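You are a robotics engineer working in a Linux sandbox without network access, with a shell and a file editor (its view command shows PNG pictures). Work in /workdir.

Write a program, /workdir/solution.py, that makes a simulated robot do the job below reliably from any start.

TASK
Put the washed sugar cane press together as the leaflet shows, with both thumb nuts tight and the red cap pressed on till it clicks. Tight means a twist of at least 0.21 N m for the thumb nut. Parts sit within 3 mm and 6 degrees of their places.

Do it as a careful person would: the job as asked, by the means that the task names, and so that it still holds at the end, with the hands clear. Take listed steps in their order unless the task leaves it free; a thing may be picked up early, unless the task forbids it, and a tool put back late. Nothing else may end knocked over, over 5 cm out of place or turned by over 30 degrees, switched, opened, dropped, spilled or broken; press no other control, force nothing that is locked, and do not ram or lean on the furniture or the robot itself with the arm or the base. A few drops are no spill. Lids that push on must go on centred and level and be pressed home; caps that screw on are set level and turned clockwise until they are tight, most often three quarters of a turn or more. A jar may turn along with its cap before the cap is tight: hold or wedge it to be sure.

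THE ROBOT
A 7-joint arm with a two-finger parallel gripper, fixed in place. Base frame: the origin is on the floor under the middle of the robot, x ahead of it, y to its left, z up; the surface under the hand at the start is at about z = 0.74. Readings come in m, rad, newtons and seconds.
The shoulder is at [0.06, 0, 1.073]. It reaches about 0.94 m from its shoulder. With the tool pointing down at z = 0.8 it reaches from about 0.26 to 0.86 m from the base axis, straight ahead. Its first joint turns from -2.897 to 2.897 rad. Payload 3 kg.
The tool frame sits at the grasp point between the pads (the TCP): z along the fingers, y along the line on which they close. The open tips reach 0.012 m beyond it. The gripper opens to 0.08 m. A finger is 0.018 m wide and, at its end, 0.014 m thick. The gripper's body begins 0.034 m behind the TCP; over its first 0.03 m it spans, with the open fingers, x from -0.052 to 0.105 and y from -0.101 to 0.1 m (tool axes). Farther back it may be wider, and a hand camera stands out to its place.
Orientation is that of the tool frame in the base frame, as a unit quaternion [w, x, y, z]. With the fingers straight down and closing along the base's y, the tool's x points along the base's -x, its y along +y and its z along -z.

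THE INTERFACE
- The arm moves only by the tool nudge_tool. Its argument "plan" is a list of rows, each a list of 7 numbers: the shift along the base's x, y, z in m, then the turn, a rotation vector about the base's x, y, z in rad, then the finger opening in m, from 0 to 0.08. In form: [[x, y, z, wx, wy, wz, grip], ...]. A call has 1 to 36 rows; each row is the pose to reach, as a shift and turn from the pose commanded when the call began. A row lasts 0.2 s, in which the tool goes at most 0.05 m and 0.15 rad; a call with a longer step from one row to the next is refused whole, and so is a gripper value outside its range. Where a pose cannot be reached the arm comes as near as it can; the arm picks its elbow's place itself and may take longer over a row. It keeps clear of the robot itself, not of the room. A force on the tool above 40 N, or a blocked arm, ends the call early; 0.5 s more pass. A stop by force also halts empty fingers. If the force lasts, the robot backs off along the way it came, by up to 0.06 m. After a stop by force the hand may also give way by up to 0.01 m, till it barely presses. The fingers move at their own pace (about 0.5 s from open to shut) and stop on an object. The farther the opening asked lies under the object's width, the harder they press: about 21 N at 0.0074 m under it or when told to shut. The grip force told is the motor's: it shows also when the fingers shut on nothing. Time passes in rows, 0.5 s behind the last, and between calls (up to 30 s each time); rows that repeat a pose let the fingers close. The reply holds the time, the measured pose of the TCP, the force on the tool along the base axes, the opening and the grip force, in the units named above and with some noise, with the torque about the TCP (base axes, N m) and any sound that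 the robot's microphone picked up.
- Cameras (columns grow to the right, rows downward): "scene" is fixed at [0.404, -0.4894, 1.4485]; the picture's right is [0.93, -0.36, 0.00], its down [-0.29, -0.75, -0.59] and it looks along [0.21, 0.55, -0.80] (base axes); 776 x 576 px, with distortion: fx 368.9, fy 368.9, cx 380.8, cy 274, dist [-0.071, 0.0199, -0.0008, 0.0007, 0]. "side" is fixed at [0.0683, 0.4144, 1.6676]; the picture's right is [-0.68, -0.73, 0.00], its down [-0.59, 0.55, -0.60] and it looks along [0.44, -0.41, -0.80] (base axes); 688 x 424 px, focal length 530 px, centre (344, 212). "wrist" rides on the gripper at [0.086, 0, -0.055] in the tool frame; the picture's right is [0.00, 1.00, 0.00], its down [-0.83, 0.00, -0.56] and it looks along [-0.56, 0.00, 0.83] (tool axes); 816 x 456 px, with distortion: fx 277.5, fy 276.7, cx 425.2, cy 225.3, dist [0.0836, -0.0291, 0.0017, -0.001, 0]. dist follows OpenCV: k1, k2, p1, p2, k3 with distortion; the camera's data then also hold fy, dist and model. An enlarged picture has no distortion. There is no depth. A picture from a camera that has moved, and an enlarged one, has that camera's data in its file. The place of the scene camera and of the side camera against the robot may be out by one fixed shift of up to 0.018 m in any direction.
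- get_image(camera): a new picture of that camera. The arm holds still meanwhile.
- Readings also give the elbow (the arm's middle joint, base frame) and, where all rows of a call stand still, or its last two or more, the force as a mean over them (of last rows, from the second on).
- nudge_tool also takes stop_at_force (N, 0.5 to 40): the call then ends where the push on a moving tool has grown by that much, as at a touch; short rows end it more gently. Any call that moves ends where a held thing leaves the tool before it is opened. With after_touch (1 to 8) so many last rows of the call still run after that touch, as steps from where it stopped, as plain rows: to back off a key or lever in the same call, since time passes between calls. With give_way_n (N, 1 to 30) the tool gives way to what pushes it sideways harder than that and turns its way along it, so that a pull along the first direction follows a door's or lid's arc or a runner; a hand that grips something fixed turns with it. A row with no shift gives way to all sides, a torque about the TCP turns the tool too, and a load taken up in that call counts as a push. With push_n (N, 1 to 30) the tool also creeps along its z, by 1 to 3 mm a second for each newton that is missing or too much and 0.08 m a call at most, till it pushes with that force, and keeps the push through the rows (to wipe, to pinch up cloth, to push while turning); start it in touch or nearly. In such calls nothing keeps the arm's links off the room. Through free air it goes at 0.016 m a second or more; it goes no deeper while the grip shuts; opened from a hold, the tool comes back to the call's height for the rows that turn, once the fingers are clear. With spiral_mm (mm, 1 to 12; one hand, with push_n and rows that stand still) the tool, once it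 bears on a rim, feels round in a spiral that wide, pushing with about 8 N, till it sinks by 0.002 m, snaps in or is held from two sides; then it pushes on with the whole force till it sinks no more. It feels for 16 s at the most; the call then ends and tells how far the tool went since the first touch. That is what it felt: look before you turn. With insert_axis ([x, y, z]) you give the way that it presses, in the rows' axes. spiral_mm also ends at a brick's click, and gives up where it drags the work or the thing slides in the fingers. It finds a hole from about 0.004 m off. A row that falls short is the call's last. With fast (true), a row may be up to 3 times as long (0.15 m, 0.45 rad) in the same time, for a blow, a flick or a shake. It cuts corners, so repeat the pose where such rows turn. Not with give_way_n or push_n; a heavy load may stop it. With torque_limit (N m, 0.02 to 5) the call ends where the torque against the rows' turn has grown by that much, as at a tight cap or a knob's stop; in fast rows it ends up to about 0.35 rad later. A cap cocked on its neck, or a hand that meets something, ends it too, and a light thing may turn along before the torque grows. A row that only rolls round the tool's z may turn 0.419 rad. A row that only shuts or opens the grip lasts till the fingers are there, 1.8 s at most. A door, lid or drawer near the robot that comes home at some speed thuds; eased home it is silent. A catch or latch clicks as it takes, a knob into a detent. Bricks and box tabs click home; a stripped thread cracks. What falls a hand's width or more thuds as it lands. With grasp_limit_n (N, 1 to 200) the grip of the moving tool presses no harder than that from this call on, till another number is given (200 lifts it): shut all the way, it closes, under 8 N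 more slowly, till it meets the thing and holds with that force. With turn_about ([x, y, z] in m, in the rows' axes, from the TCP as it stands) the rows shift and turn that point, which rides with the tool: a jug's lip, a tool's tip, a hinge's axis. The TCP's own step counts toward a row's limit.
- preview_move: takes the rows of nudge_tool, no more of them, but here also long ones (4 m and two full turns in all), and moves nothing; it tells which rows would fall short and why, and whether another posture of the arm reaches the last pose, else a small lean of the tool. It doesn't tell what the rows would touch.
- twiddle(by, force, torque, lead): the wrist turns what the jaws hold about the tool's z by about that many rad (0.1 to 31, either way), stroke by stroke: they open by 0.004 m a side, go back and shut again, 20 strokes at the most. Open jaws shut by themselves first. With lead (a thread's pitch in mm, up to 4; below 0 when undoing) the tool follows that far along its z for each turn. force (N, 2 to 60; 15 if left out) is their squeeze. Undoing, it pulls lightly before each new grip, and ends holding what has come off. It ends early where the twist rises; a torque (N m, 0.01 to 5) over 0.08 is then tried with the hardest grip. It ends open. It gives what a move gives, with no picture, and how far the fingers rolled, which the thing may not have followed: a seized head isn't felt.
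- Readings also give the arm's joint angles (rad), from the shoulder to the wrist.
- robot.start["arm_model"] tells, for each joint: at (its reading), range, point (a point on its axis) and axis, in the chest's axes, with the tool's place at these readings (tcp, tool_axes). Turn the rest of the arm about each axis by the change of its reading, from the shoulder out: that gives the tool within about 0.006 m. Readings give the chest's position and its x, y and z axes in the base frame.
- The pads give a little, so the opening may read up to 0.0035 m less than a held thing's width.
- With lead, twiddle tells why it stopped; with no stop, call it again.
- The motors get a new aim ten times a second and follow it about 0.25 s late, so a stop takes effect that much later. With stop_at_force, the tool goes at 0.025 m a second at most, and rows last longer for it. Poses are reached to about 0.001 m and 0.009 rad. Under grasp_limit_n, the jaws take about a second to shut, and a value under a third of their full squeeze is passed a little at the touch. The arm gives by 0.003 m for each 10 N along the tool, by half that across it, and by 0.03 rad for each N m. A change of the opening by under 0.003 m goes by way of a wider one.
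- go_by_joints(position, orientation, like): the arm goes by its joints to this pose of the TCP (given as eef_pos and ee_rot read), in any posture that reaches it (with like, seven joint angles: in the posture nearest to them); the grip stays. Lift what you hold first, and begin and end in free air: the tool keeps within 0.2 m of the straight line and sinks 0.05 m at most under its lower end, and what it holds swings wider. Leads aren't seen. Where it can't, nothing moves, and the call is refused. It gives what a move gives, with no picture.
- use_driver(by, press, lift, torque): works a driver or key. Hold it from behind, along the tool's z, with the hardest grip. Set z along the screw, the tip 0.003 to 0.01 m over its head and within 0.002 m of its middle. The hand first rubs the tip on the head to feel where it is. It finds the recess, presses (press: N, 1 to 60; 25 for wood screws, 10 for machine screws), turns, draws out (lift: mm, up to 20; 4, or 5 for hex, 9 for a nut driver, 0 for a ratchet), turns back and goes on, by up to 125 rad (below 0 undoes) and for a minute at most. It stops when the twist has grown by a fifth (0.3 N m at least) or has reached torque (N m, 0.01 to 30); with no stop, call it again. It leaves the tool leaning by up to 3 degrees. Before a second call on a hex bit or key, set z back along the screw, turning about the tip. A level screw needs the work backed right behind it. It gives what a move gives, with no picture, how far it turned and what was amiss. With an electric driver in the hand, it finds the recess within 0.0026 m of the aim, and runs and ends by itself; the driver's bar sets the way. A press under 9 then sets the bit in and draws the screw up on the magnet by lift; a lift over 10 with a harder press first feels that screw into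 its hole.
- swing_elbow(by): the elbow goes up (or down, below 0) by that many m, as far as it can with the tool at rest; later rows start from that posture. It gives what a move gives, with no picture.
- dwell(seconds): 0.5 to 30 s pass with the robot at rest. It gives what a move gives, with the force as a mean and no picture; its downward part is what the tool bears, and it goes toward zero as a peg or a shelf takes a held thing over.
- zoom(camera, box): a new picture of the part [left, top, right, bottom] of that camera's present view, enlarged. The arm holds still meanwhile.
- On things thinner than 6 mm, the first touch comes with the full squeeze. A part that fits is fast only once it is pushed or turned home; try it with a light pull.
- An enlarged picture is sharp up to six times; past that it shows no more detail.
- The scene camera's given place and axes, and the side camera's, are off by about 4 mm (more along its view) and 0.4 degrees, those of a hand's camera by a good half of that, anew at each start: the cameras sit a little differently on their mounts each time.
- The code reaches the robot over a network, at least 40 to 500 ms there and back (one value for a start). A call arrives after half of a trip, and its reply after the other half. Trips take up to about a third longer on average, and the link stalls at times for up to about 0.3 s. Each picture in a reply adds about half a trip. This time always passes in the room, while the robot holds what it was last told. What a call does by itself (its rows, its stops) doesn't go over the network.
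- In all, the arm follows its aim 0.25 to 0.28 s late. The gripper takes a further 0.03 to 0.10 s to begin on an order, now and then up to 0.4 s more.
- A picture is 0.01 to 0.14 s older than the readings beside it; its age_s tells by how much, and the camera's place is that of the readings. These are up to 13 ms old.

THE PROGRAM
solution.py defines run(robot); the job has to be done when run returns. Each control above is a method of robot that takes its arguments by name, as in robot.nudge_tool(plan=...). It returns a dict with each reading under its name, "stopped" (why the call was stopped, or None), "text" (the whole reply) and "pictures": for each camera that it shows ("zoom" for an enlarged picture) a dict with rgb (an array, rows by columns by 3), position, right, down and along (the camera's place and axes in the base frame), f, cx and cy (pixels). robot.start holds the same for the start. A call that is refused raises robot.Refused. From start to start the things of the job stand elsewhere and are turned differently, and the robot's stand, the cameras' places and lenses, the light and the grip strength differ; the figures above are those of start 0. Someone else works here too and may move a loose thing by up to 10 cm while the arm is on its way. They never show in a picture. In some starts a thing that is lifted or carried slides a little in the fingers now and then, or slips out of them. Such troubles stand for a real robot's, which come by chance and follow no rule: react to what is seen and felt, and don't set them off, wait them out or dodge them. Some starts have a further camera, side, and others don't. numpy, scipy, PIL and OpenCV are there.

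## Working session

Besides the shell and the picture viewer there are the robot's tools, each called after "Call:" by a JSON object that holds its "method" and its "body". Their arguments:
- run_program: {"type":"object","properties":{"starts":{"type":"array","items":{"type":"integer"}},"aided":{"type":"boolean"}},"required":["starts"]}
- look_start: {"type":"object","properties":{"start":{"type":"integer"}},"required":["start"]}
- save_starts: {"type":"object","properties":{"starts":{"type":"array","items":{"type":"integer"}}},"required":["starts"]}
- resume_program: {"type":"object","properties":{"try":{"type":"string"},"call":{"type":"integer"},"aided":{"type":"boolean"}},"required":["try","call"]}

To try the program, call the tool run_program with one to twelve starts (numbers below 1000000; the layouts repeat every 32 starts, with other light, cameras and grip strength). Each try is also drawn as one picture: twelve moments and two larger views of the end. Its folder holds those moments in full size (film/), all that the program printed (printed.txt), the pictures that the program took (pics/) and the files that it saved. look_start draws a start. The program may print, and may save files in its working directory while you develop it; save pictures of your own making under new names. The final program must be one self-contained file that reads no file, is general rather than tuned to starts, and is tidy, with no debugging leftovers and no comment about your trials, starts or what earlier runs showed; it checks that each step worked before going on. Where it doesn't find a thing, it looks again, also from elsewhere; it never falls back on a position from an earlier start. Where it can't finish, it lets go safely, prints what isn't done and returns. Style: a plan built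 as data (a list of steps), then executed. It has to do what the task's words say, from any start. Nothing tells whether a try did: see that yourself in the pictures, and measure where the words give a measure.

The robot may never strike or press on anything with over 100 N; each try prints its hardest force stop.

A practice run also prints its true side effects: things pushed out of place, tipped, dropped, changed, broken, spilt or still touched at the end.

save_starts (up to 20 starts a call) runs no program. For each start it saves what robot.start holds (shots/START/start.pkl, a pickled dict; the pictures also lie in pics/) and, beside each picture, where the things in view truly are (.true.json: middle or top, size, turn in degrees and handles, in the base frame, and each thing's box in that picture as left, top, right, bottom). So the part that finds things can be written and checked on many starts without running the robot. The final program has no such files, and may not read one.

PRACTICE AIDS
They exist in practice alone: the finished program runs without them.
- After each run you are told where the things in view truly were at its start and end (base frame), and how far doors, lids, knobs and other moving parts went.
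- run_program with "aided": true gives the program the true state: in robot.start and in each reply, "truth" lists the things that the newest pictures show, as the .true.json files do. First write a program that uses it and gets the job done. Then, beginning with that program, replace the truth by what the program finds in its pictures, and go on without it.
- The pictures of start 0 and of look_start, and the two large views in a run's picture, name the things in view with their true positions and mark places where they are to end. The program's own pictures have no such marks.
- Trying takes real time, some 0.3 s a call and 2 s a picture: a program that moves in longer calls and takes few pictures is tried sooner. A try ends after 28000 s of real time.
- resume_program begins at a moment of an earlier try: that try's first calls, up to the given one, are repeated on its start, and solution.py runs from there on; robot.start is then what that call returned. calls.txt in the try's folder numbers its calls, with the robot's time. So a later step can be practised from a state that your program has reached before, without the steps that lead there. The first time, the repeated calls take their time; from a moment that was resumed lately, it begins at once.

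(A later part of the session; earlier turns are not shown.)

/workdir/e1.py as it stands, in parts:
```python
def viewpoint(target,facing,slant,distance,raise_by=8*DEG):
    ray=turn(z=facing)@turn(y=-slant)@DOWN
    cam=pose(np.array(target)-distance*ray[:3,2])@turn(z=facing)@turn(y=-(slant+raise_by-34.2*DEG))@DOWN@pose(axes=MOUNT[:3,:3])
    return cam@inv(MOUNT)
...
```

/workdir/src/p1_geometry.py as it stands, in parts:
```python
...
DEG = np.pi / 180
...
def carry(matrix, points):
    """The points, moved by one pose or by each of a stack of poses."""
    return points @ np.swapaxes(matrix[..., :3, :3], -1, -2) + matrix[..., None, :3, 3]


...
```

```bash
cd /workdir && cat src/p1_geometry.py src/p2_vision.py
```

```text
"""Put the sugar cane press together as its leaflet shows.

The job is the list PLAN. Every part is found with the hand camera, measured again in the
fingers, set in its seat under force control and checked there before the next one is taken.

Lengths are in mm and angles in rad; z counts from the table top. A pose is a 4 x 4 matrix.
"""
from dataclasses import dataclass, field
from functools import cached_property

import cv2
import numpy as np
from numpy.linalg import inv, norm
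from scipy.spatial.transform import Rotation

DEG = np.pi / 180
TABLE = np.array([0.0, 0.0, 740.0])
SHOULDER = np.array([60.0, 0.0, 333.0])


class Trouble(Exception):
    """A step went wrong in a way that another attempt may mend."""


# ---------------------------------------------------------------- poses

def pose(place=(0, 0, 0), axes=None):
    matrix = np.eye(4)
    matrix[:3, 3] = place
    if axes is not None:
        matrix[:3, :3] = axes
    return matrix


def shift(x=0.0, y=0.0, z=0.0):
    return pose((x, y, z))


def turn(x=0.0, y=0.0, z=0.0):
    return pose(axes=Rotation.from_rotvec((x, y, z)).as_matrix())


def twist(six):
    return shift(*six[:3]) @ turn(*six[3:])


def upright(x, y, yaw=0.0, z=0.0):
    return shift(x, y, z) @ turn(z=yaw)


def carry(matrix, points):
    """The points, moved by one pose or by each of a stack of poses."""
    return points @ np.swapaxes(matrix[..., :3, :3], -1, -2) + matrix[..., None, :3, 3]


def turn_between(start, end):
    return Rotation.from_matrix(end[:3, :3] @ start[:3, :3].T).as_rotvec()


def heading(vector):
    return np.arctan2(vector[1], vector[0])


def wrap(angle, period=2 * np.pi):
    return (angle + period / 2) % period - period / 2


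def tilt(matrix):
    return np.arccos(np.clip(matrix[2, 2], -1, 1))


def apart(one, other):
    """The distance of two poses in plan view."""
    return norm(one[:2, 3] - other[:2, 3])


def unit(vectors):
    return vectors / (norm(vectors, axis=-1, keepdims=True) + 1e-12)


# ---------------------------------------------------------------- shapes

def line(start, end, step=1.5):
    """Points along an edge, each followed by the edge's direction."""
    start, end = np.array(start, float), np.array(end, float)
    count = max(1, round(norm(end - start) / step))
    points = start + np.outer((np.arange(count) + 0.5) / count, end - start)
    return np.hstack([points, np.tile(unit(end - start), (count, 1))])


def loop(corners, z, step=1.5):
    corners = [(x, y, z) for x, y in corners]
    return np.vstack([line(a, b, step) for a, b in zip(corners, corners[1:] + corners[:1])])


def ring(radius, z, x=0.0, y=0.0):
    angle = np.linspace(0, 2 * np.pi, int(np.clip(4 * radius, 24, 72)), endpoint=False)
    cos, sin = np.cos(angle), np.sin(angle)
    return np.column_stack([x + radius * cos, y + radius * sin, z + 0 * cos, -sin, cos, 0 * cos])


def rectangle(x0, x1, y0, y1):
    return [(x0, y0), (x1, y0), (x1, y1), (x0, y1)]


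def hexagon(flats, phase=0.0):
    angles = phase + np.arange(6) * 60 * DEG
    return [(flats / 3 ** 0.5 * np.cos(a), flats / 3 ** 0.5 * np.sin(a)) for a in angles]


def teeth(flank, z):
    """The flanks and tips of the twelve teeth of a gear, from the corners of one flank."""
    corners = [(x, y, z) for x, y in flank] + [(x, -y, z) for x, y in flank[::-1]]
    tooth = np.vstack([line(a, b, 2) for a, b in zip(corners, corners[1:])])
    return np.vstack([(tooth.reshape(-1, 3) @ turn(z=k * 30 * DEG)[:3, :3]).reshape(-1, 6)
                      for k in range(12)])


def rod(radius, bottom, top, x=0.0, y=0.0):
    """A solid is (x, y, half length, half width, rounding radius, bottom, top)."""
    return (x, y, 0, 0, radius, bottom, top)


def slab(x0, x1, y0, y1, bottom, top):
    return ((x0 + x1) / 2, (y0 + y1) / 2, (x1 - x0) / 2, (y1 - y0) / 2, 0, bottom, top)


def beside(solid, x, y):
    """How far points lie outside a solid's outline in plan view (below 0: inside)."""
    u, v = abs(x - solid[0]) - solid[2], abs(y - solid[1]) - solid[3]
    return np.hypot(np.maximum(u, 0), np.maximum(v, 0)) + np.minimum(np.maximum(u, v), 0) - solid[4]


def hidden(points, eye, solids, skin):
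    """Which points the solids, made thinner by skin, hide from the eye."""
    steps = np.cumsum(np.linspace(0.6, 4, 40))
    rays = points[:, None] + unit(eye - points)[:, None] * steps[:, None]
    covered = np.zeros(len(points), bool)
    for solid in solids:
        level = (rays[..., 2] > solid[5] + skin / 3) & (rays[..., 2] < solid[6] - skin)
        covered |= (level & (beside(solid, rays[..., 0], rays[..., 1]) < -skin)).any(axis=1)
    return covered


@dataclass
class Shape:
    """What a kind of thing looks like, how much room it takes and how it is gripped."""
    solids: list
    edges: list = field(default_factory=list)
    smooth: tuple = ()        # the solids whose round sides show as outlines
    period: float = 0.0       # the turn after which it looks the same; 0 if it is round
    grip_z: float = 14.0      # height of the grasp point over its foot
    width: float = 28.0       # between the pads
    spins: tuple = tuple(range(0, 360, 10))   # the hand's headings that suit it, in degrees

    @cached_property
    def height(self):
        return max(solid[6] for solid in self.solids)

    def outline(self, eye):
        """The edges in sight of an eye, all in the thing's own frame."""
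        found = list(self.edges)
        for x, y, _, _, radius, bottom, top in (self.solids[i] for i in self.smooth):
            away = eye[:2] - (x, y)
            if norm(away) > 2 * radius:
                for side in (1, -1):
                    angle = heading(away) + side * np.arccos(radius / norm(away))
                    foot = (x + radius * np.cos(angle), y + radius * np.sin(angle))
                    found.append(line((*foot, bottom + 1), (*foot, top - 1)))
        found = np.vstack(found)
        return found[~hidden(found[:, :3], eye, self.solids, 1.1)]


def hex_shaft(top):
    return [loop(hexagon(9.0), top, 0.8), loop(hexagon(11.0), top - 1, 0.8),
            *(line((x, y, 87), (x, y, top - 2), 2) for x, y in hexagon(11.0))]


FRONT, LEFT, RIGHT = (-16.1, 0.0), (16.3, 36.0), (16.3, -36.0)
SOCKETS = (FRONT, LEFT, RIGHT)
POSTS = ((0.0, 88.0), (0.0, -88.0))
DRAIN = (-70.0, 0.0)
TRAY = (-99.5, 48.5, -109.5, 109.5)
ROLLER_SOLIDS = [rod(7, 0, 18.5), rod(22.3, 18.5, 73.5), rod(7, 73.5, 85.5)]
ROLLER_EDGES = [ring(6.5, 0.5), ring(22, 19), ring(21.8, 73.3)]
HEX_SPINS = tuple(range(0, 360, 60))

SHAPES = {
    "press": Shape(
        [slab(*TRAY, 0, 47), rod(23, 0, 51, *DRAIN), slab(-124, -99, -6, 6, 0, 38),
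         slab(-90, -66, -129, 129, 0, 9), slab(16, 40, -129, 129, 0, 9),
         *(rod(16, 0, 56, *at) for at in SOCKETS), *(rod(8, 0, 121, *at) for at in POSTS),
         *(rod(4, 121, 142.5, *at) for at in POSTS)],
        [*(ring(radius, 56, *at) for at in SOCKETS for radius in (11.2, 15.0)),
         ring(18.3, 51, *DRAIN), ring(21.9, 51, *DRAIN)], period=360 * DEG),
    "strainer": Shape(
        [rod(17, 0, 9), rod(20.9, 9, 22.3)],
        [ring(20.9, 22.3), ring(19.65, 22.3), ring(20.9, 9)], smooth=(1,), grip_z=23.5, width=42),
    "bushing": Shape(
        [rod(9.8, 0, 12), rod(14, 12, 22)],
        [ring(14, 22), ring(8.25, 22), ring(14, 12), ring(9.8, 1)], smooth=(0, 1), grip_z=26),
    "short roller": Shape(
        [*ROLLER_SOLIDS, rod(6.2, 85.5, 107)], [*ROLLER_EDGES, ring(5.3, 106.6)],
        smooth=(0, 1, 2, 3), grip_z=99, width=11, spins=HEX_SPINS),
    "long roller": Shape(
        [*ROLLER_SOLIDS, rod(6.2, 85.5, 115), rod(4, 115, 125)], [*ROLLER_EDGES, ring(3.5, 124.6)],
        smooth=(0, 1, 2, 3, 4), grip_z=102, width=11, spins=HEX_SPINS),
    "short shaft": Shape([rod(6.2, 85.5, 107)], hex_shaft(107), period=60 * DEG),
    "long shaft": Shape([rod(6.2, 85.5, 115), rod(4.6, 115, 125)],
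                        [*hex_shaft(115), ring(3.5, 124.6)], period=60 * DEG),
    "plate": Shape(
        [slab(-29, 29, -105, 105, 0, 12)],
        [loop(rectangle(-29, 29, -105, 105), 12, 4), *(ring(7.62, 12, *at) for at in SOCKETS),
         *(ring(4.72, 12, *at) for at in POSTS)],
        period=360 * DEG, grip_z=16, width=58, spins=(90, 270)),
    "nut": Shape(
        [rod(14, 0, 12)], [ring(13.1, 12), ring(13.8, 11.2), ring(4.3, 12), ring(13.6, 0.5)],
        smooth=(0,)),
    "gear": Shape(
        [rod(27.3, 0, 14)],
        [teeth([(19.2, 2.4), (23, 2.2), (27.2, 0.85)], 13.3), teeth([(19.2, 1.6), (23, 1.4), (26.2, 0.3)], 14),
         loop(hexagon(12.0), 13, 1), loop(hexagon(14.0), 14, 1)],
        period=30 * DEG, width=53, spins=tuple(range(15, 360, 30))),
    "crank": Shape(
        [rod(14, 0, 14), slab(12, 104, -8, 8, 0, 8), rod(11, 8, 62, x=96)],
        [ring(13.2, 14), ring(14, 13.2), loop(hexagon(12, 30 * DEG), 13, 1), loop(hexagon(14, 30 * DEG), 14, 1),
         line((16, 8, 7.5), (84, 8, 7.5), 2), line((16, -8, 7.5), (84, -8, 7.5), 2)],
        smooth=(2,), period=360 * DEG, spins=(0, 10, -10, 20, -20, 160, 200)),
    "cap": Shape(
        [rod(12, 0, 16.3)], [ring(9, 16.3), ring(12, 13.3), ring(12, 0)], smooth=(0,), width=24),
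}


# ---------------------------------------------------------------- pictures and fitting

class View:
    """A picture and the camera that took it. fix mends the camera's reported pose."""

    def __init__(self, picture, fix=np.eye(4)):
        self.rgb = np.asarray(picture["rgb"])
        axes = np.column_stack([picture["right"], picture["down"], picture["along"]])
        self.reported = pose(1000 * np.array(picture["position"]) - TABLE,
                             Rotation.from_matrix(axes).as_matrix())
        self.pose = self.reported @ fix
        self.focal = np.array([picture["f"], picture.get("fy", picture["f"])], float)
        self.centre = np.array([picture["cx"], picture["cy"]]) - 0.5
        self.lens = np.array(picture.get("dist", np.zeros(5)), float)
        self.size = np.array(self.rgb.shape[1::-1])

    @property
    def eye(self):
        return self.pose[:3, 3]

    def project(self, points):
        seen = (points - self.eye) @ self.pose[:3, :3]
        flat = seen[..., :2] / np.maximum(seen[..., 2:], 1e-3)
        if self.lens.any():
            k1, k2, p1, p2, k3 = self.lens
            x, y = flat[..., 0], flat[..., 1]
            r2 = np.minimum(x * x + y * y, 3.2)
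            gain = 1 + r2 * (k1 + r2 * (k2 + r2 * k3))
            flat = np.stack([x * gain + 2 * p1 * x * y + p2 * (r2 + 2 * x * x),
                             y * gain + p1 * (r2 + 2 * y * y) + 2 * p2 * x * y], axis=-1)
        return np.clip(self.centre + self.focal * flat, -9999, 9999)

    def shows(self, pixels, border=2):
        return ((pixels > border) & (pixels < self.size - 1 - border)).all(axis=-1)

    def scale(self, point):
        """Pixels to the mm at a point."""
        return self.focal[0] / max((point - self.eye) @ self.pose[:3, 2], 20)

    def across(self, place, edges):
        """Where edge points of a thing at that place (or places) show, and the normals there."""
        pixels = self.project(carry(place, edges[:, :3]))
        along = unit(self.project(carry(place, edges[:, :3] + 0.1 * edges[:, 3:])) - pixels)
        return pixels, along[..., ::-1] * (1, -1)

    def slopes(self, blur):
        image = cv2.GaussianBlur(22 * np.sqrt(self.rgb.astype(np.float32) + 10), (0, 0), blur)
        return cv2.Sobel(image, -1, 1, 0) / 8, cv2.Sobel(image, -1, 0, 1) / 8

    @cached_property
    def sharp_slopes(self):
        return self.slopes(0.9)

    def nearest_edges(self, pixels, normals, reach):
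        """How far along its normal each point has an edge of the picture, and if it has one."""
        offsets = np.arange(-np.ceil(2 * reach) - 1, np.ceil(2 * reach) + 2) / 2
        grid = (pixels[:, None] + offsets[:, None] * normals[:, None]).astype(np.float32)
        gx, gy = (cv2.remap(slope, grid, None, cv2.INTER_CUBIC) for slope in self.sharp_slopes)
        nx, ny = normals[:, 0, None, None], normals[:, 1, None, None]
        steep, askew = norm(gx * nx + gy * ny, axis=2), norm(gx * ny - gy * nx, axis=2)
        mid = steep[:, 1:-1]
        peak = (mid >= steep[:, :-2]) & (mid > steep[:, 2:]) & (mid > 2.2) & (mid > 1.5 * askew[:, 1:-1])
        worth = peak * np.minimum(mid, 25) ** 0.5 * np.exp(-(offsets[1:-1] / reach) ** 2)
        best, rows = worth.argmax(axis=1), np.arange(len(pixels))
        before, at, after = (steep[rows, best + k] for k in range(3))
        fine = np.clip(0.25 * (before - after) / np.minimum(before - 2 * at + after, -1e-6), -0.5, 0.5)
        return offsets[best + 1] + fine, worth.max(axis=1) > 0


def sighted(shape, place, view, screens=()):
    """The edges of a thing that a view shows. screens are (pose, solids) that may hide them."""
    edges = shape.outline((inv(place) @ view.pose)[:3, 3])
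    points = carry(place, edges[:, :3])
    clear = view.shows(view.project(points), 4)
    for frame, solids in screens:
        back = inv(frame)
        clear &= ~hidden(carry(back, points), (back @ view.pose)[:3, 3], solids, 0.2)
    return edges[clear]


def rank(shape, places, view, step, screens=()):
    """How well the picture's edges agree with a thing at each of places that lie step apart."""
    blur = max(0.8, 0.45 * step * view.scale(places[0][:3, 3]))
    gx, gy = view.slopes(blur)
    xx, xy, yy = ((a * b).sum(axis=2) for a, b in ((gx, gx), (gx, gy), (gy, gy)))
    grain = np.dstack([xx - yy, 2 * xy]) / (xx + yy + (5 / blur ** 0.7) ** 2)[..., None]
    marks = np.zeros(len(places))
    attitudes, group = np.unique(places[:, :3, :3].round(4), axis=0, return_inverse=True)
    for index in range(len(attitudes)):
        members = np.flatnonzero(group.ravel() == index)
        middle = pose(places[members, :3, 3].mean(axis=0), attitudes[index])
        edges = sighted(shape, middle, view, screens)
        if len(edges) < 10:
            continue
        nx, ny = view.across(middle, edges)[1].T
        pixels = view.project(carry(places[members], edges[:, :3])).astype(np.float32)
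        found = cv2.remap(grain, pixels, None, cv2.INTER_LINEAR)
        marks[members] = (found[..., 0] * (nx * nx - ny * ny) + found[..., 1] * 2 * nx * ny).mean(axis=1)
    return marks


def refine(shape, start, views, slack, reaches, pivot=None, screens=(), mount_slack=(0,) * 6):
    """Fit a thing's edges to the views' edges.

    slack says how far it may shift along and turn about the axes of pivot; mount_slack does the
    same for the camera on its mount. Gives the pose, the share of edges found and the mount's change.
    """
    pivot = start if pivot is None else pivot
    rest = inv(pivot) @ start
    slack = np.array([*slack, *mount_slack], float)
    free = np.flatnonzero(slack)
    state, support = np.zeros(12), 0.0

    def placed(values, view):
        return view.pose @ inv(twist(values[6:])) @ inv(view.pose) @ pivot @ twist(values[:6]) @ rest

    for reach in reaches:
        slopes, misses, hits = [], [], []
        for view in views:
            place = placed(state, view)
            edges = sighted(shape, place, view, screens)
            if len(edges) < 10:
                continue
            scale = view.scale(carry(place, edges[:, :3]).mean(axis=0))
            pixels, normals = view.across(place, edges)
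            miss, hit = view.nearest_edges(pixels, normals, max(1.0, reach * scale))
            moved = np.array([placed(state + 1e-3 * slack * (np.arange(12) == i), view) for i in free])
            change = ((view.project(carry(moved, edges[:, :3])) - pixels) * normals).sum(axis=2).T
            slopes.append(1e3 * change[hit] / scale)
            misses.append(miss[hit] / scale)
            hits.append(hit)
        if sum(map(len, misses)) < 8:
            return start, 0.0, np.eye(4)
        slopes, misses = np.vstack(slopes), np.concatenate(misses)
        support = np.concatenate(hits).mean()
        trust = 40 * len(hits) / len(misses) / 0.2 ** 2
        step = np.zeros(len(free))
        for _ in range(6):
            weights = trust / (1 + ((misses - slopes @ step) / (0.35 * reach)) ** 2)
            step = np.linalg.solve(slopes.T @ (slopes * weights[:, None]) + np.eye(len(free)),
                                   slopes.T @ (weights * misses) - state[free] / slack[free])
        state[free] += step * slack[free]
    return pivot @ twist(state[:6]) @ rest, support, twist(state[6:])


def grid_of(start, pivot, xs=(0,), ys=(0,), zs=(0,), turns=(np.eye(4),)):
    """The start pose turned about the pivot by each of turns and shifted along the pivot's axes."""
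    moves = np.array(np.meshgrid(xs, ys, zs)).reshape(3, -1).T @ pivot[:3, :3].T
    places = np.repeat([pivot @ each @ inv(pivot) @ start for each in turns], len(moves), axis=0)
    places[:, :3, 3] += np.tile(moves, (len(turns), 1))
    return places


def span(reach, step):
    return np.arange(-round(reach / step), round(reach / step) + 1) * step


def best_fit(shape, places, view, step, slack, pivot=None, screens=(), tries=3):
    """Refine the likeliest few of the places; gives the best pose and its share of edges found."""
    marks = rank(shape, places, view, step, screens)
    probes = np.vstack(shape.edges)[::7, :3]
    reaches = (1.3 * step, step, 0.7 * step, 0.5, 0.4, 0.35)
    fits = []
    for _ in range(tries):
        start = places[marks.argmax()]
        about = start if pivot is None else start @ pivot
        fits.append(refine(shape, start, [view], slack, reaches, about, screens)[:2])
        marks[norm(carry(places - start, probes), axis=2).max(axis=1) < 1.8 * step] = -1
    return max(fits, key=lambda fit: fit[1])
```

```bash
cd /workdir && cat src/p4_arm.py src/dev.py e1.py build.py
```

```text
# ---------------------------------------------------------------- the arm

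DOWN = turn(y=np.pi)
MOUNT = pose((85.65, 0, -54.55), np.array([[0, 1, 0], [-0.8269, 0, -0.5623], [-0.5623, 0, 0.8269]]).T)
ROLL_RANGE = (-112 * DEG, 202 * DEG)
ROLL_MIDDLE = 45 * DEG


def azimuth(place):
    return heading(place[:3, 3] - SHOULDER)


def posture(tool):
    """A tool pose as the arm feels it: its lean (outward frame) and its roll from the outward line."""
    axes = turn(z=-azimuth(tool)) @ tool @ DOWN
    sideways = np.cross((0, 0, 1), axes[:3, 2])
    lean = unit(sideways) * tilt(axes)
    roll = heading((turn(*-lean) @ axes)[:3, 0])
    return lean, ROLL_MIDDLE + wrap(roll - ROLL_MIDDLE)


def stretch(tool):
    """The distance from the shoulder to the middle of the wrist."""
    axis = tool[:3, 2]
    outward = turn(z=azimuth(tool))[:3, 0]
    return norm(tool[:3, 3] - 207 * axis - 88 * unit(outward - axis * (outward @ axis)) - SHOULDER)


def reachable(tool):
    return 228 < stretch(tool) < 703 and ROLL_RANGE[0] < posture(tool)[1] < ROLL_RANGE[1]


def between(start, end, pace=42.0):
    """Poses from start to end, a row apart, that roll the way the wrist allows and keep off the stand."""
    (lean0, roll0), (lean1, roll1) = posture(start), posture(end)
    swing = abs(roll1 - roll0 + wrap(azimuth(end) - azimuth(start))) + norm(lean1 - lean0)
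    count = int(max(norm(end[:3, 3] - start[:3, 3]) / pace, swing / 0.125)) + 1
    nearest = min(320, *(norm((each[:3, 3] - SHOULDER)[:2]) for each in (start, end)))
    poses = []
    for share in np.arange(1, count + 1) / count:
        place = start[:3, 3] + share * (end[:3, 3] - start[:3, 3])
        outward = (place - SHOULDER)[:2]
        place[:2] = SHOULDER[:2] + unit(outward) * max(norm(outward), nearest)
        poses.append(pose(place) @ turn(z=heading(outward)) @ turn(*(lean0 + share * (lean1 - lean0)))
                     @ turn(z=roll0 + share * (roll1 - roll0)) @ DOWN)
    return poses


class Arm:
    """The robot's controls, in the frame in which the hand camera reports its place."""

    def __init__(self, robot):
        self.robot = robot
        self.fix = np.eye(4)
        self.reply = robot.start
        self.sounds = ""
        self.opening = 1000 * self.reply["grip_width"]
        self.wide = View(robot.start["pictures"]["wrist"])
        self.skew = np.zeros(3)
        self.skew = (self.wide.reported @ inv(MOUNT) - self.tool)[:3, 3]
        self.aim = self.tool

    @property
    def tool(self):
        w, x, y, z = self.reply["ee_rot"]
        return pose(1000 * np.array(self.reply["eef_pos"]) - TABLE + self.skew,
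                    Rotation.from_quat((x, y, z, w)).as_matrix())

    @property
    def gap(self):
        return 1000 * self.reply["grip_width"]

    def call(self, control, **arguments):
        self.reply = getattr(self.robot, control)(**arguments)
        self.sounds += "".join(row for row in self.reply["text"].splitlines() if "sound" in row)
        trace_call(self, control, arguments)  #D
        return self.reply["stopped"]

    def follow(self, poses, opening=None, **options):
        """Go through the poses. Gives the reason if the arm was stopped on its way."""
        self.opening = self.opening if opening is None else float(np.clip(opening, 0, 80))
        poses = self.spaced(poses)
        while poses:
            rows = []
            for target in poses[:36]:
                rotation = turn_between(self.aim, target)
                if norm(rotation) > 2.9:
                    break
                rows.append([*((target - self.aim)[:3, 3] / 1000).tolist(), *rotation.tolist(),
                             self.opening / 1000])
            stopped = self.call("nudge_tool", plan=rows, **options)
            self.aim, poses = poses[len(rows) - 1], poses[len(rows):]
            if stopped or "push_n" in options or norm((self.tool - self.aim)[:3, 3]) > 6 \
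                    or norm(turn_between(self.tool, self.aim)) > 0.06:
                self.aim = self.tool
                return stopped or ("push_n" not in options and "fell short")
        return None

    def spaced(self, poses):
        """The poses, with more put in where a step would be too long for one row."""
        last, result = self.aim, []
        for target in poses:
            move, rotation = (target - last)[:3, 3], turn_between(last, target)
            count = int(max(norm(move) / 48, norm(rotation) / 0.145)) + 1
            result += [pose(last[:3, 3] + k / count * move, turn(*k / count * rotation)[:3, :3] @ last[:3, :3])
                       for k in range(1, count + 1)]
            last = target
        return result

    def grip(self, opening):
        return self.follow([self.aim] * 3, opening)

    def settle(self, target, within=0.35):
        """Work off what the joints' friction leaves of the way to a pose."""
        for _ in range(6):
            miss, rotation = (target - self.tool)[:3, 3], turn_between(self.tool, target)
            if norm(miss[:2]) < within and abs(miss[2]) < 1.0 and norm(rotation) < 0.007:
                break
            self.follow([pose(self.aim[:3, 3] + 0.7 * miss,
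                              turn(*0.6 * rotation)[:3, :3] @ self.aim[:3, :3])] * 2)

    def picture(self, camera="wrist"):
        picture = self.robot.get_image(camera=camera)["pictures"][camera]
        trace_picture(self, picture)  #D
        return View(picture, self.fix) if camera == "wrist" else View(picture)

    def zoom(self, points, border=8.0):
        """An enlarged picture of the hand camera that shows these points and border mm around them."""
        self.wide.pose = self.tool @ MOUNT @ self.fix
        pixels = self.wide.project(points)
        middle = np.clip((pixels.min(axis=0) + pixels.max(axis=0)) / 2, 20, self.wide.size - 20)
        half = np.ptp(pixels, axis=0) / 2 + border * self.wide.scale(points.mean(axis=0))
        half = np.maximum(half, self.wide.size / 12)
        box = [*np.maximum(middle - half, 0), *np.minimum(middle + half, self.wide.size)]
        picture = self.robot.zoom(camera="wrist", box=[round(side) for side in box])["pictures"]["zoom"]
        trace_picture(self, picture)  #D
        return View(picture, self.fix)
import os, pickle, time, traceback
_LOG=None; _T0=time.time(); _STATE={'calls':0,'pics':0}
def log(*a):
    global _LOG
    if _LOG is None: _LOG=open('log.txt','w')
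    print(*[np.round(x,2).tolist() if isinstance(x,(np.ndarray,float,np.floating)) else x for x in a],file=_LOG,flush=True)
def ps(m):
    return '(%.1f %.1f %.1f yaw %.1f tilt %.1f)'%(*m[:3,3],np.degrees(heading(m[:3,0])),np.degrees(tilt(m)))
def ts(m):
    l,r=posture(m); return '(%.1f %.1f %.1f roll %.1f lean %.1f,%.1f)'%(*m[:3,3],np.degrees(r),*np.degrees(l[:2]))
def trace_call(arm,control,args):
    _STATE['calls']+=1; r=arm.reply
    known=('t:','eef_pos','ee_rot','ft_','grip_width','grasp_force','joint','elbow','chest')
    extra=[l for l in r['text'].splitlines() if not l.startswith(known)]
    a={k:(len(v) if k=='plan' else v) for k,v in args.items()}
    log('   #%d t%.1f %s'%(_STATE['calls'],r['t'],control[:5]),str(a).replace("'",""),ts(arm.tool),'w%.1f'%arm.gap,'F',r['ft_force'],'Tz',r['ft_torque'][2],r['stopped'] or '',' | '.join(extra))
def trace_picture(arm,picture):
    _STATE['calls']+=1; _STATE['pics']+=1
def keep(name,obj):
    pickle.dump(obj,open(name+'.pkl','wb'))
def viewpoint(target,facing,slant,distance,raise_by=8*DEG):
    ray=turn(z=facing)@turn(y=-slant)@DOWN
    cam=pose(np.array(target)-distance*ray[:3,2])@turn(z=facing)@turn(y=-(slant+raise_by-34.2*DEG))@DOWN@pose(axes=MOUNT[:3,:3])
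    return cam@inv(MOUNT)
def run(robot):
    arm=Arm(robot); data=dict(start={k:v for k,v in robot.start.items()},survey=[],cal=[],hover=[])
    B=BASES[min(BASES,key=lambda k:norm(np.array(k)-robot.start['pictures']['scene']['position'][:2])*0+norm(np.array(k)-robot.start['eef_pos'][:2]))]
    press=upright(1000*B[0],1000*B[1],np.radians(B[2]))
    truth={}
    def note(r):
        for t in r.get('truth',[]): truth[(t['name'],tuple(t['centre']))]=t
    note(robot.start)
    def go(T):
        z=max(arm.tool[2,3],T[2,3],190)
        a=arm.aim.copy();a[2,3]=z;b=T.copy();b[2,3]=z
        return arm.follow([a]+between(a,b)+[T,T])
    for y in (-400,-200,0,200,400):
        for sl in (10,18,26,34,42):
            T=viewpoint(carry(press,np.array([[0,y,0.]]))[0],np.radians(B[2]),sl*DEG,420)
            if reachable(T): break
        log('survey',y,sl,stretch(T)); go(T)
        r=robot.get_image(camera='wrist'); note(r); data['survey'].append((r['pictures']['wrist'],r['truth']))
    mid=carry(press,np.array([[-25,0,55.]]))[0]
    for roll,sl,d in ((-80,25,300),(10,20,330),(100,25,240),(185,15,260)):
        T=viewpoint(mid,azimuth(press)+roll*DEG,sl*DEG,d)
        log('cal',roll,reachable(T),stretch(T),T[2,3]); go(T)
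        v=arm.zoom(carry(press,ring(75,55,-25)[:,:3]),15); data['cal'].append(v)
    for k,t in list(truth.items()):
        if t['name'] in('leaflet','roller holder') : continue
        c=1000*np.array(t['centre'])-TABLE
        if np.random.rand()>0.6 and 'roller' not in t['name'] and t['name'] not in ('crank','top plate','juice strainer'): continue
        for lean,roll in [(0,np.random.choice([-60,0,60,120])),(20,180),(40,180),(-20,0)]:
            T=shift(c[0],c[1],190+c[2]*0.5); T=T@turn(z=azimuth(T))@turn(y=-lean*DEG)@turn(z=roll*DEG)@DOWN
            if reachable(T): break
        go(T)
        h=max(t['size'][:2])*500 if t['tilt']<20 else 65
        v=arm.zoom(np.vstack([ring(h,0,c[0],c[1])[:,:3],[[c[0],c[1],2*c[2]]]]),12); data['hover'].append((t,v))
    def pic(v): return dict(rgb=v.rgb,position=(v.reported[:3,3]+TABLE)/1000,right=v.reported[:3,0],down=v.reported[:3,1],along=v.reported[:3,2],f=v.focal[0],cx=v.centre[0]+.5,cy=v.centre[1]+.5)
    data['cal']=[pic(v) for v in data['cal']]; data['hover']=[(t,pic(v)) for t,v in data['hover']]; data['truth']=list(truth.values()); data['press']=press
    keep('data',data)
BASES={(0.3107, -0.2605): (0.602, -0.016, 0), (0.4843, -0.0355): (0.479, 0.377, 45), (0.3979, 0.101): (0.518, 0.233, 0), (0.2744, 0.4001): (0.554, 0.374, 45), (0.3679, 0.3163): (0.557, 0.32, 45), (0.3014, -0.4017): (0.71, -0.085, 0), (0.5268, -0.127): (0.599, 0.146, 0), (0.1866, 0.3359): (0.341, 0.521, 45), (0.2969, -0.4279): (0.662, -0.136, 0), (0.5019, -0.1447): (0.704, -0.022, 0), (0.4624, 0.1302): (0.482, 0.317, 45), (0.395, 0.1119): (0.422, 0.368, 45), (0.4462, -0.0503): (0.488, 0.386, 45), (0.3747, 0.1512): (0.557, -0.019, 0), (0.4555, -0.0891): (0.509, 0.5, 45), (0.3985, -0.2982): (0.608, -0.07, 0)}
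import sys,glob,re
mode=sys.argv[1]; extra=sys.argv[2:]
src=''.join(open(f).read() for f in sorted(glob.glob('src/p*.py')))
if mode=='final':
    src=''.join(l for l in src.splitlines(True) if not l.rstrip().endswith('#D'))
else:
    src+='\n\n'+open('src/dev.py').read()+''.join('\n'+open(f).read() for f in extra)
open('S.py' if mode=='lib' else 'solution.py','w').write(src)
```

View /workdir/tmp/a.png

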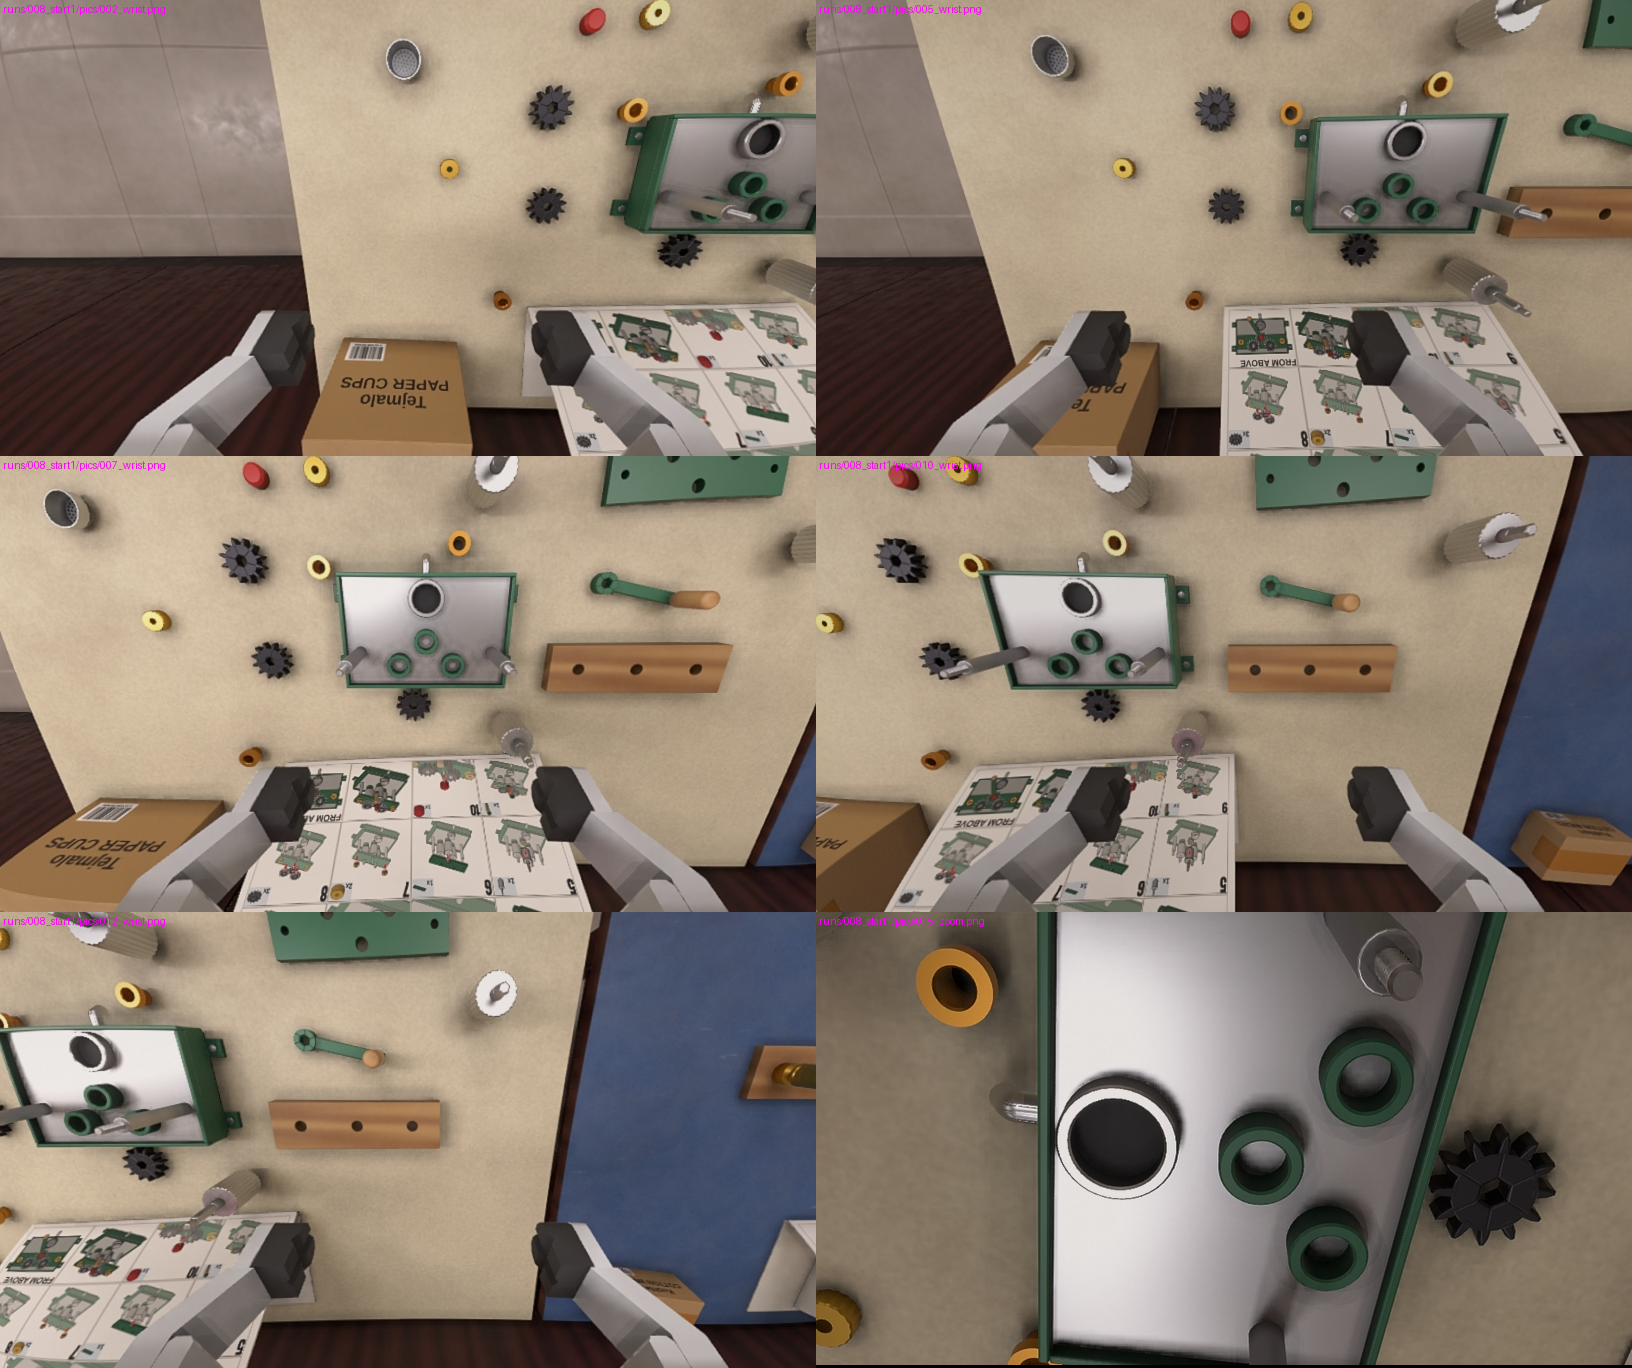

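```bash
cd /workdir && python3 - <<'E'
s=open('e1.py').read()
s=s.replace("""    for y in (-400,-200,0,200,400):
        for sl in (10,18,26,34,42):
            T=viewpoint(carry(press,np.array([[0,y,0.]]))[0],np.radians(B[2]),sl*DEG,420)""","""    for x,y in [(-130,-390),(-130,-130),(-130,130),(-130,390),(80,390),(80,130),(80,-130),(80,-390)]:
        for sl in (10,18,26,34,42,50):
            T=viewpoint(carry(press,np.array([[x,y,0.]]))[0],np.radians(B[2]),sl*DEG,400)""")
open('e1.py','w').write(s)
E
python3 build.py dev e1.py && cat runs/008_start1/log.txt | head -30 | cut -c1-200
```

```text
survey -400 10 700.66
   #1 t3.7 nudge {plan: 13} (757.3 88.4 337.9 roll 37.7 lean -10.1,12.9) w80.0 F [0.5, 0.0, 0.2] Tz -0.01  
survey -200 10 614.31
   #2 t6.5 nudge {plan: 8} (615.3 230.7 337.3 roll 22.3 lean -6.4,15.0) w80.0 F [-0.7, 0.6, -0.7] Tz 0.01  
survey 0 10 577.65
   #3 t9.2 nudge {plan: 8} (474.7 372.0 338.9 roll 3.3 lean -0.8,16.2) w80.0 F [0.1, -0.5, -0.5] Tz 0.01  mean force: [-0.55, 0.35, -0.05]
survey 200 10 597.73
   #4 t12.1 nudge {plan: 8} (331.7 513.1 340.4 roll -17.1 lean 4.7,15.5) w80.0 F [-0.1, 0.6, -0.9] Tz 0.0  
survey 400 10 670.58
   #5 t14.8 nudge {plan: 8} (190.3 655.4 336.2 roll -34.0 lean 9.0,13.5) w80.0 F [-0.2, 0.1, 0.1] Tz 0.01  
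cal -80 True 468.23 270.56
   #6 t19.7 nudge {plan: 18} (428.0 385.8 271.3 roll -84.3 lean 1.3,0.2) w80.0 F [0.5, 0.0, -0.6] Tz 0.0  
cal 10 True 476.92 301.62
   #8 t24.3 nudge {plan: 17} (440.2 333.1 300.9 roll 10.9 lean -1.1,6.0) w80.0 F [-0.5, -0.2, -0.1] Tz -0.02  mean force: [-0.05, -0.04, 0.2]
cal 100 True 461.85 216.18
   #10 t29.1 nudge {plan: 18} (474.0 349.1 217.0 roll 101.8 lean -1.3,-0.3) w80.0 F [-0.7, 0.6, 0.8] Tz -0.02  
cal 185 True 415.85 235.99
   #12 t33.7 nudge {plan: 17} (456.8 354.6 236.3 roll 185.1 lean 0.9,-11.4) w80.0 F [-0.2, 0.3, 0.4] Tz -0.02  mean force: [-0.03, 0.24, 0.0]
   #14 t40.1 nudge {plan: 26} (657.5 -23.5 236.9 roll 64.5 lean 0.2,-0.4) w80.0 F [-0.7, 0.2, 0.6] Tz -0.03  
   #15 t41.5 nudge {plan: 3} (665.6 -38.1 195.0 roll 60.1 lean -0.0,0.3) w80.0 F [0.3, 0.4, 0.4] Tz -0.03  
   #17 t44.9 nudge {plan: 11} (503.1 209.8 195.9 roll -0.0 lean -0.1,0.2) w80.0 F [0.2, -0.2, 0.5] Tz -0.02  mean force: [-0.6, 0.26, -0.08]
   #19 t47.8 nudge {plan: 9} (353.8 316.0 196.3 roll -60.1 lean 0.3,0.0) w80.0 F [0.1, 0.2, 0.4] Tz -0.01  
   #21 t51.8 nudge {plan: 14} (51.2 624.1 217.6 roll -60.1 lean 0.2,0.1) w80.0 F [0.4, 0.3, 0.8] Tz 0.0  mean force: [-0.55, 0.69, 0.2]
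   #23 t55.6 nudge {plan: 13} (293.0 291.0 215.4 roll 0.3 lean -0.2,0.1) w80.0 F [-0.6, -1.0, -0.8] Tz 0.02  
   #25 t59.0 nudge {plan: 11} (477.2 553.8 221.5 roll 0.1 lean -0.0,0.3) w80.0 F [-0.9, 0.5, 0.2] Tz -0.01  mean force: [0.54, 0.38, 0.4]
   #27 t62.8 nudge {plan: 13} (103.4 460.7 193.1 roll -60.0 lean 0.1,0.0) w80.0 F [-0.6, 0.0, -0.5] Tz -0.02  
   #29 t67.5 nudge {plan: 18} (654.4 237.8 193.2 roll -0.0 lean -0.0,-0.0) w80.0 F [0.4, 0.1, -0.3] Tz 0.0  mean force: [0.53, -0.09, -0.03]
   #31 t71.2 nudge {plan: 13} (568.9 135.1 194.0 roll -59.5 lean 0.1,-0.1) w80.0 F [0.1, -0.4, -0.2] Tz 0.0  mean force: [0.0, -0.45, 0.06]
   #33 t75.6 nudge {plan: 16} (228.1 530.6 205.4 roll -59.6 lean -0.0,-0.3) w80.0 F [0.0, 0.3, 0.9] Tz 0.02  mean force: [-0.43, 0.66, 0.11]
   #35 t80.5 nudge {plan: 19} (715.9 96.9 192.4 roll 59.8 lean 0.2,-0.1) w80.0 F [0.0, 0.4, -0.1] Tz 0.02  
```

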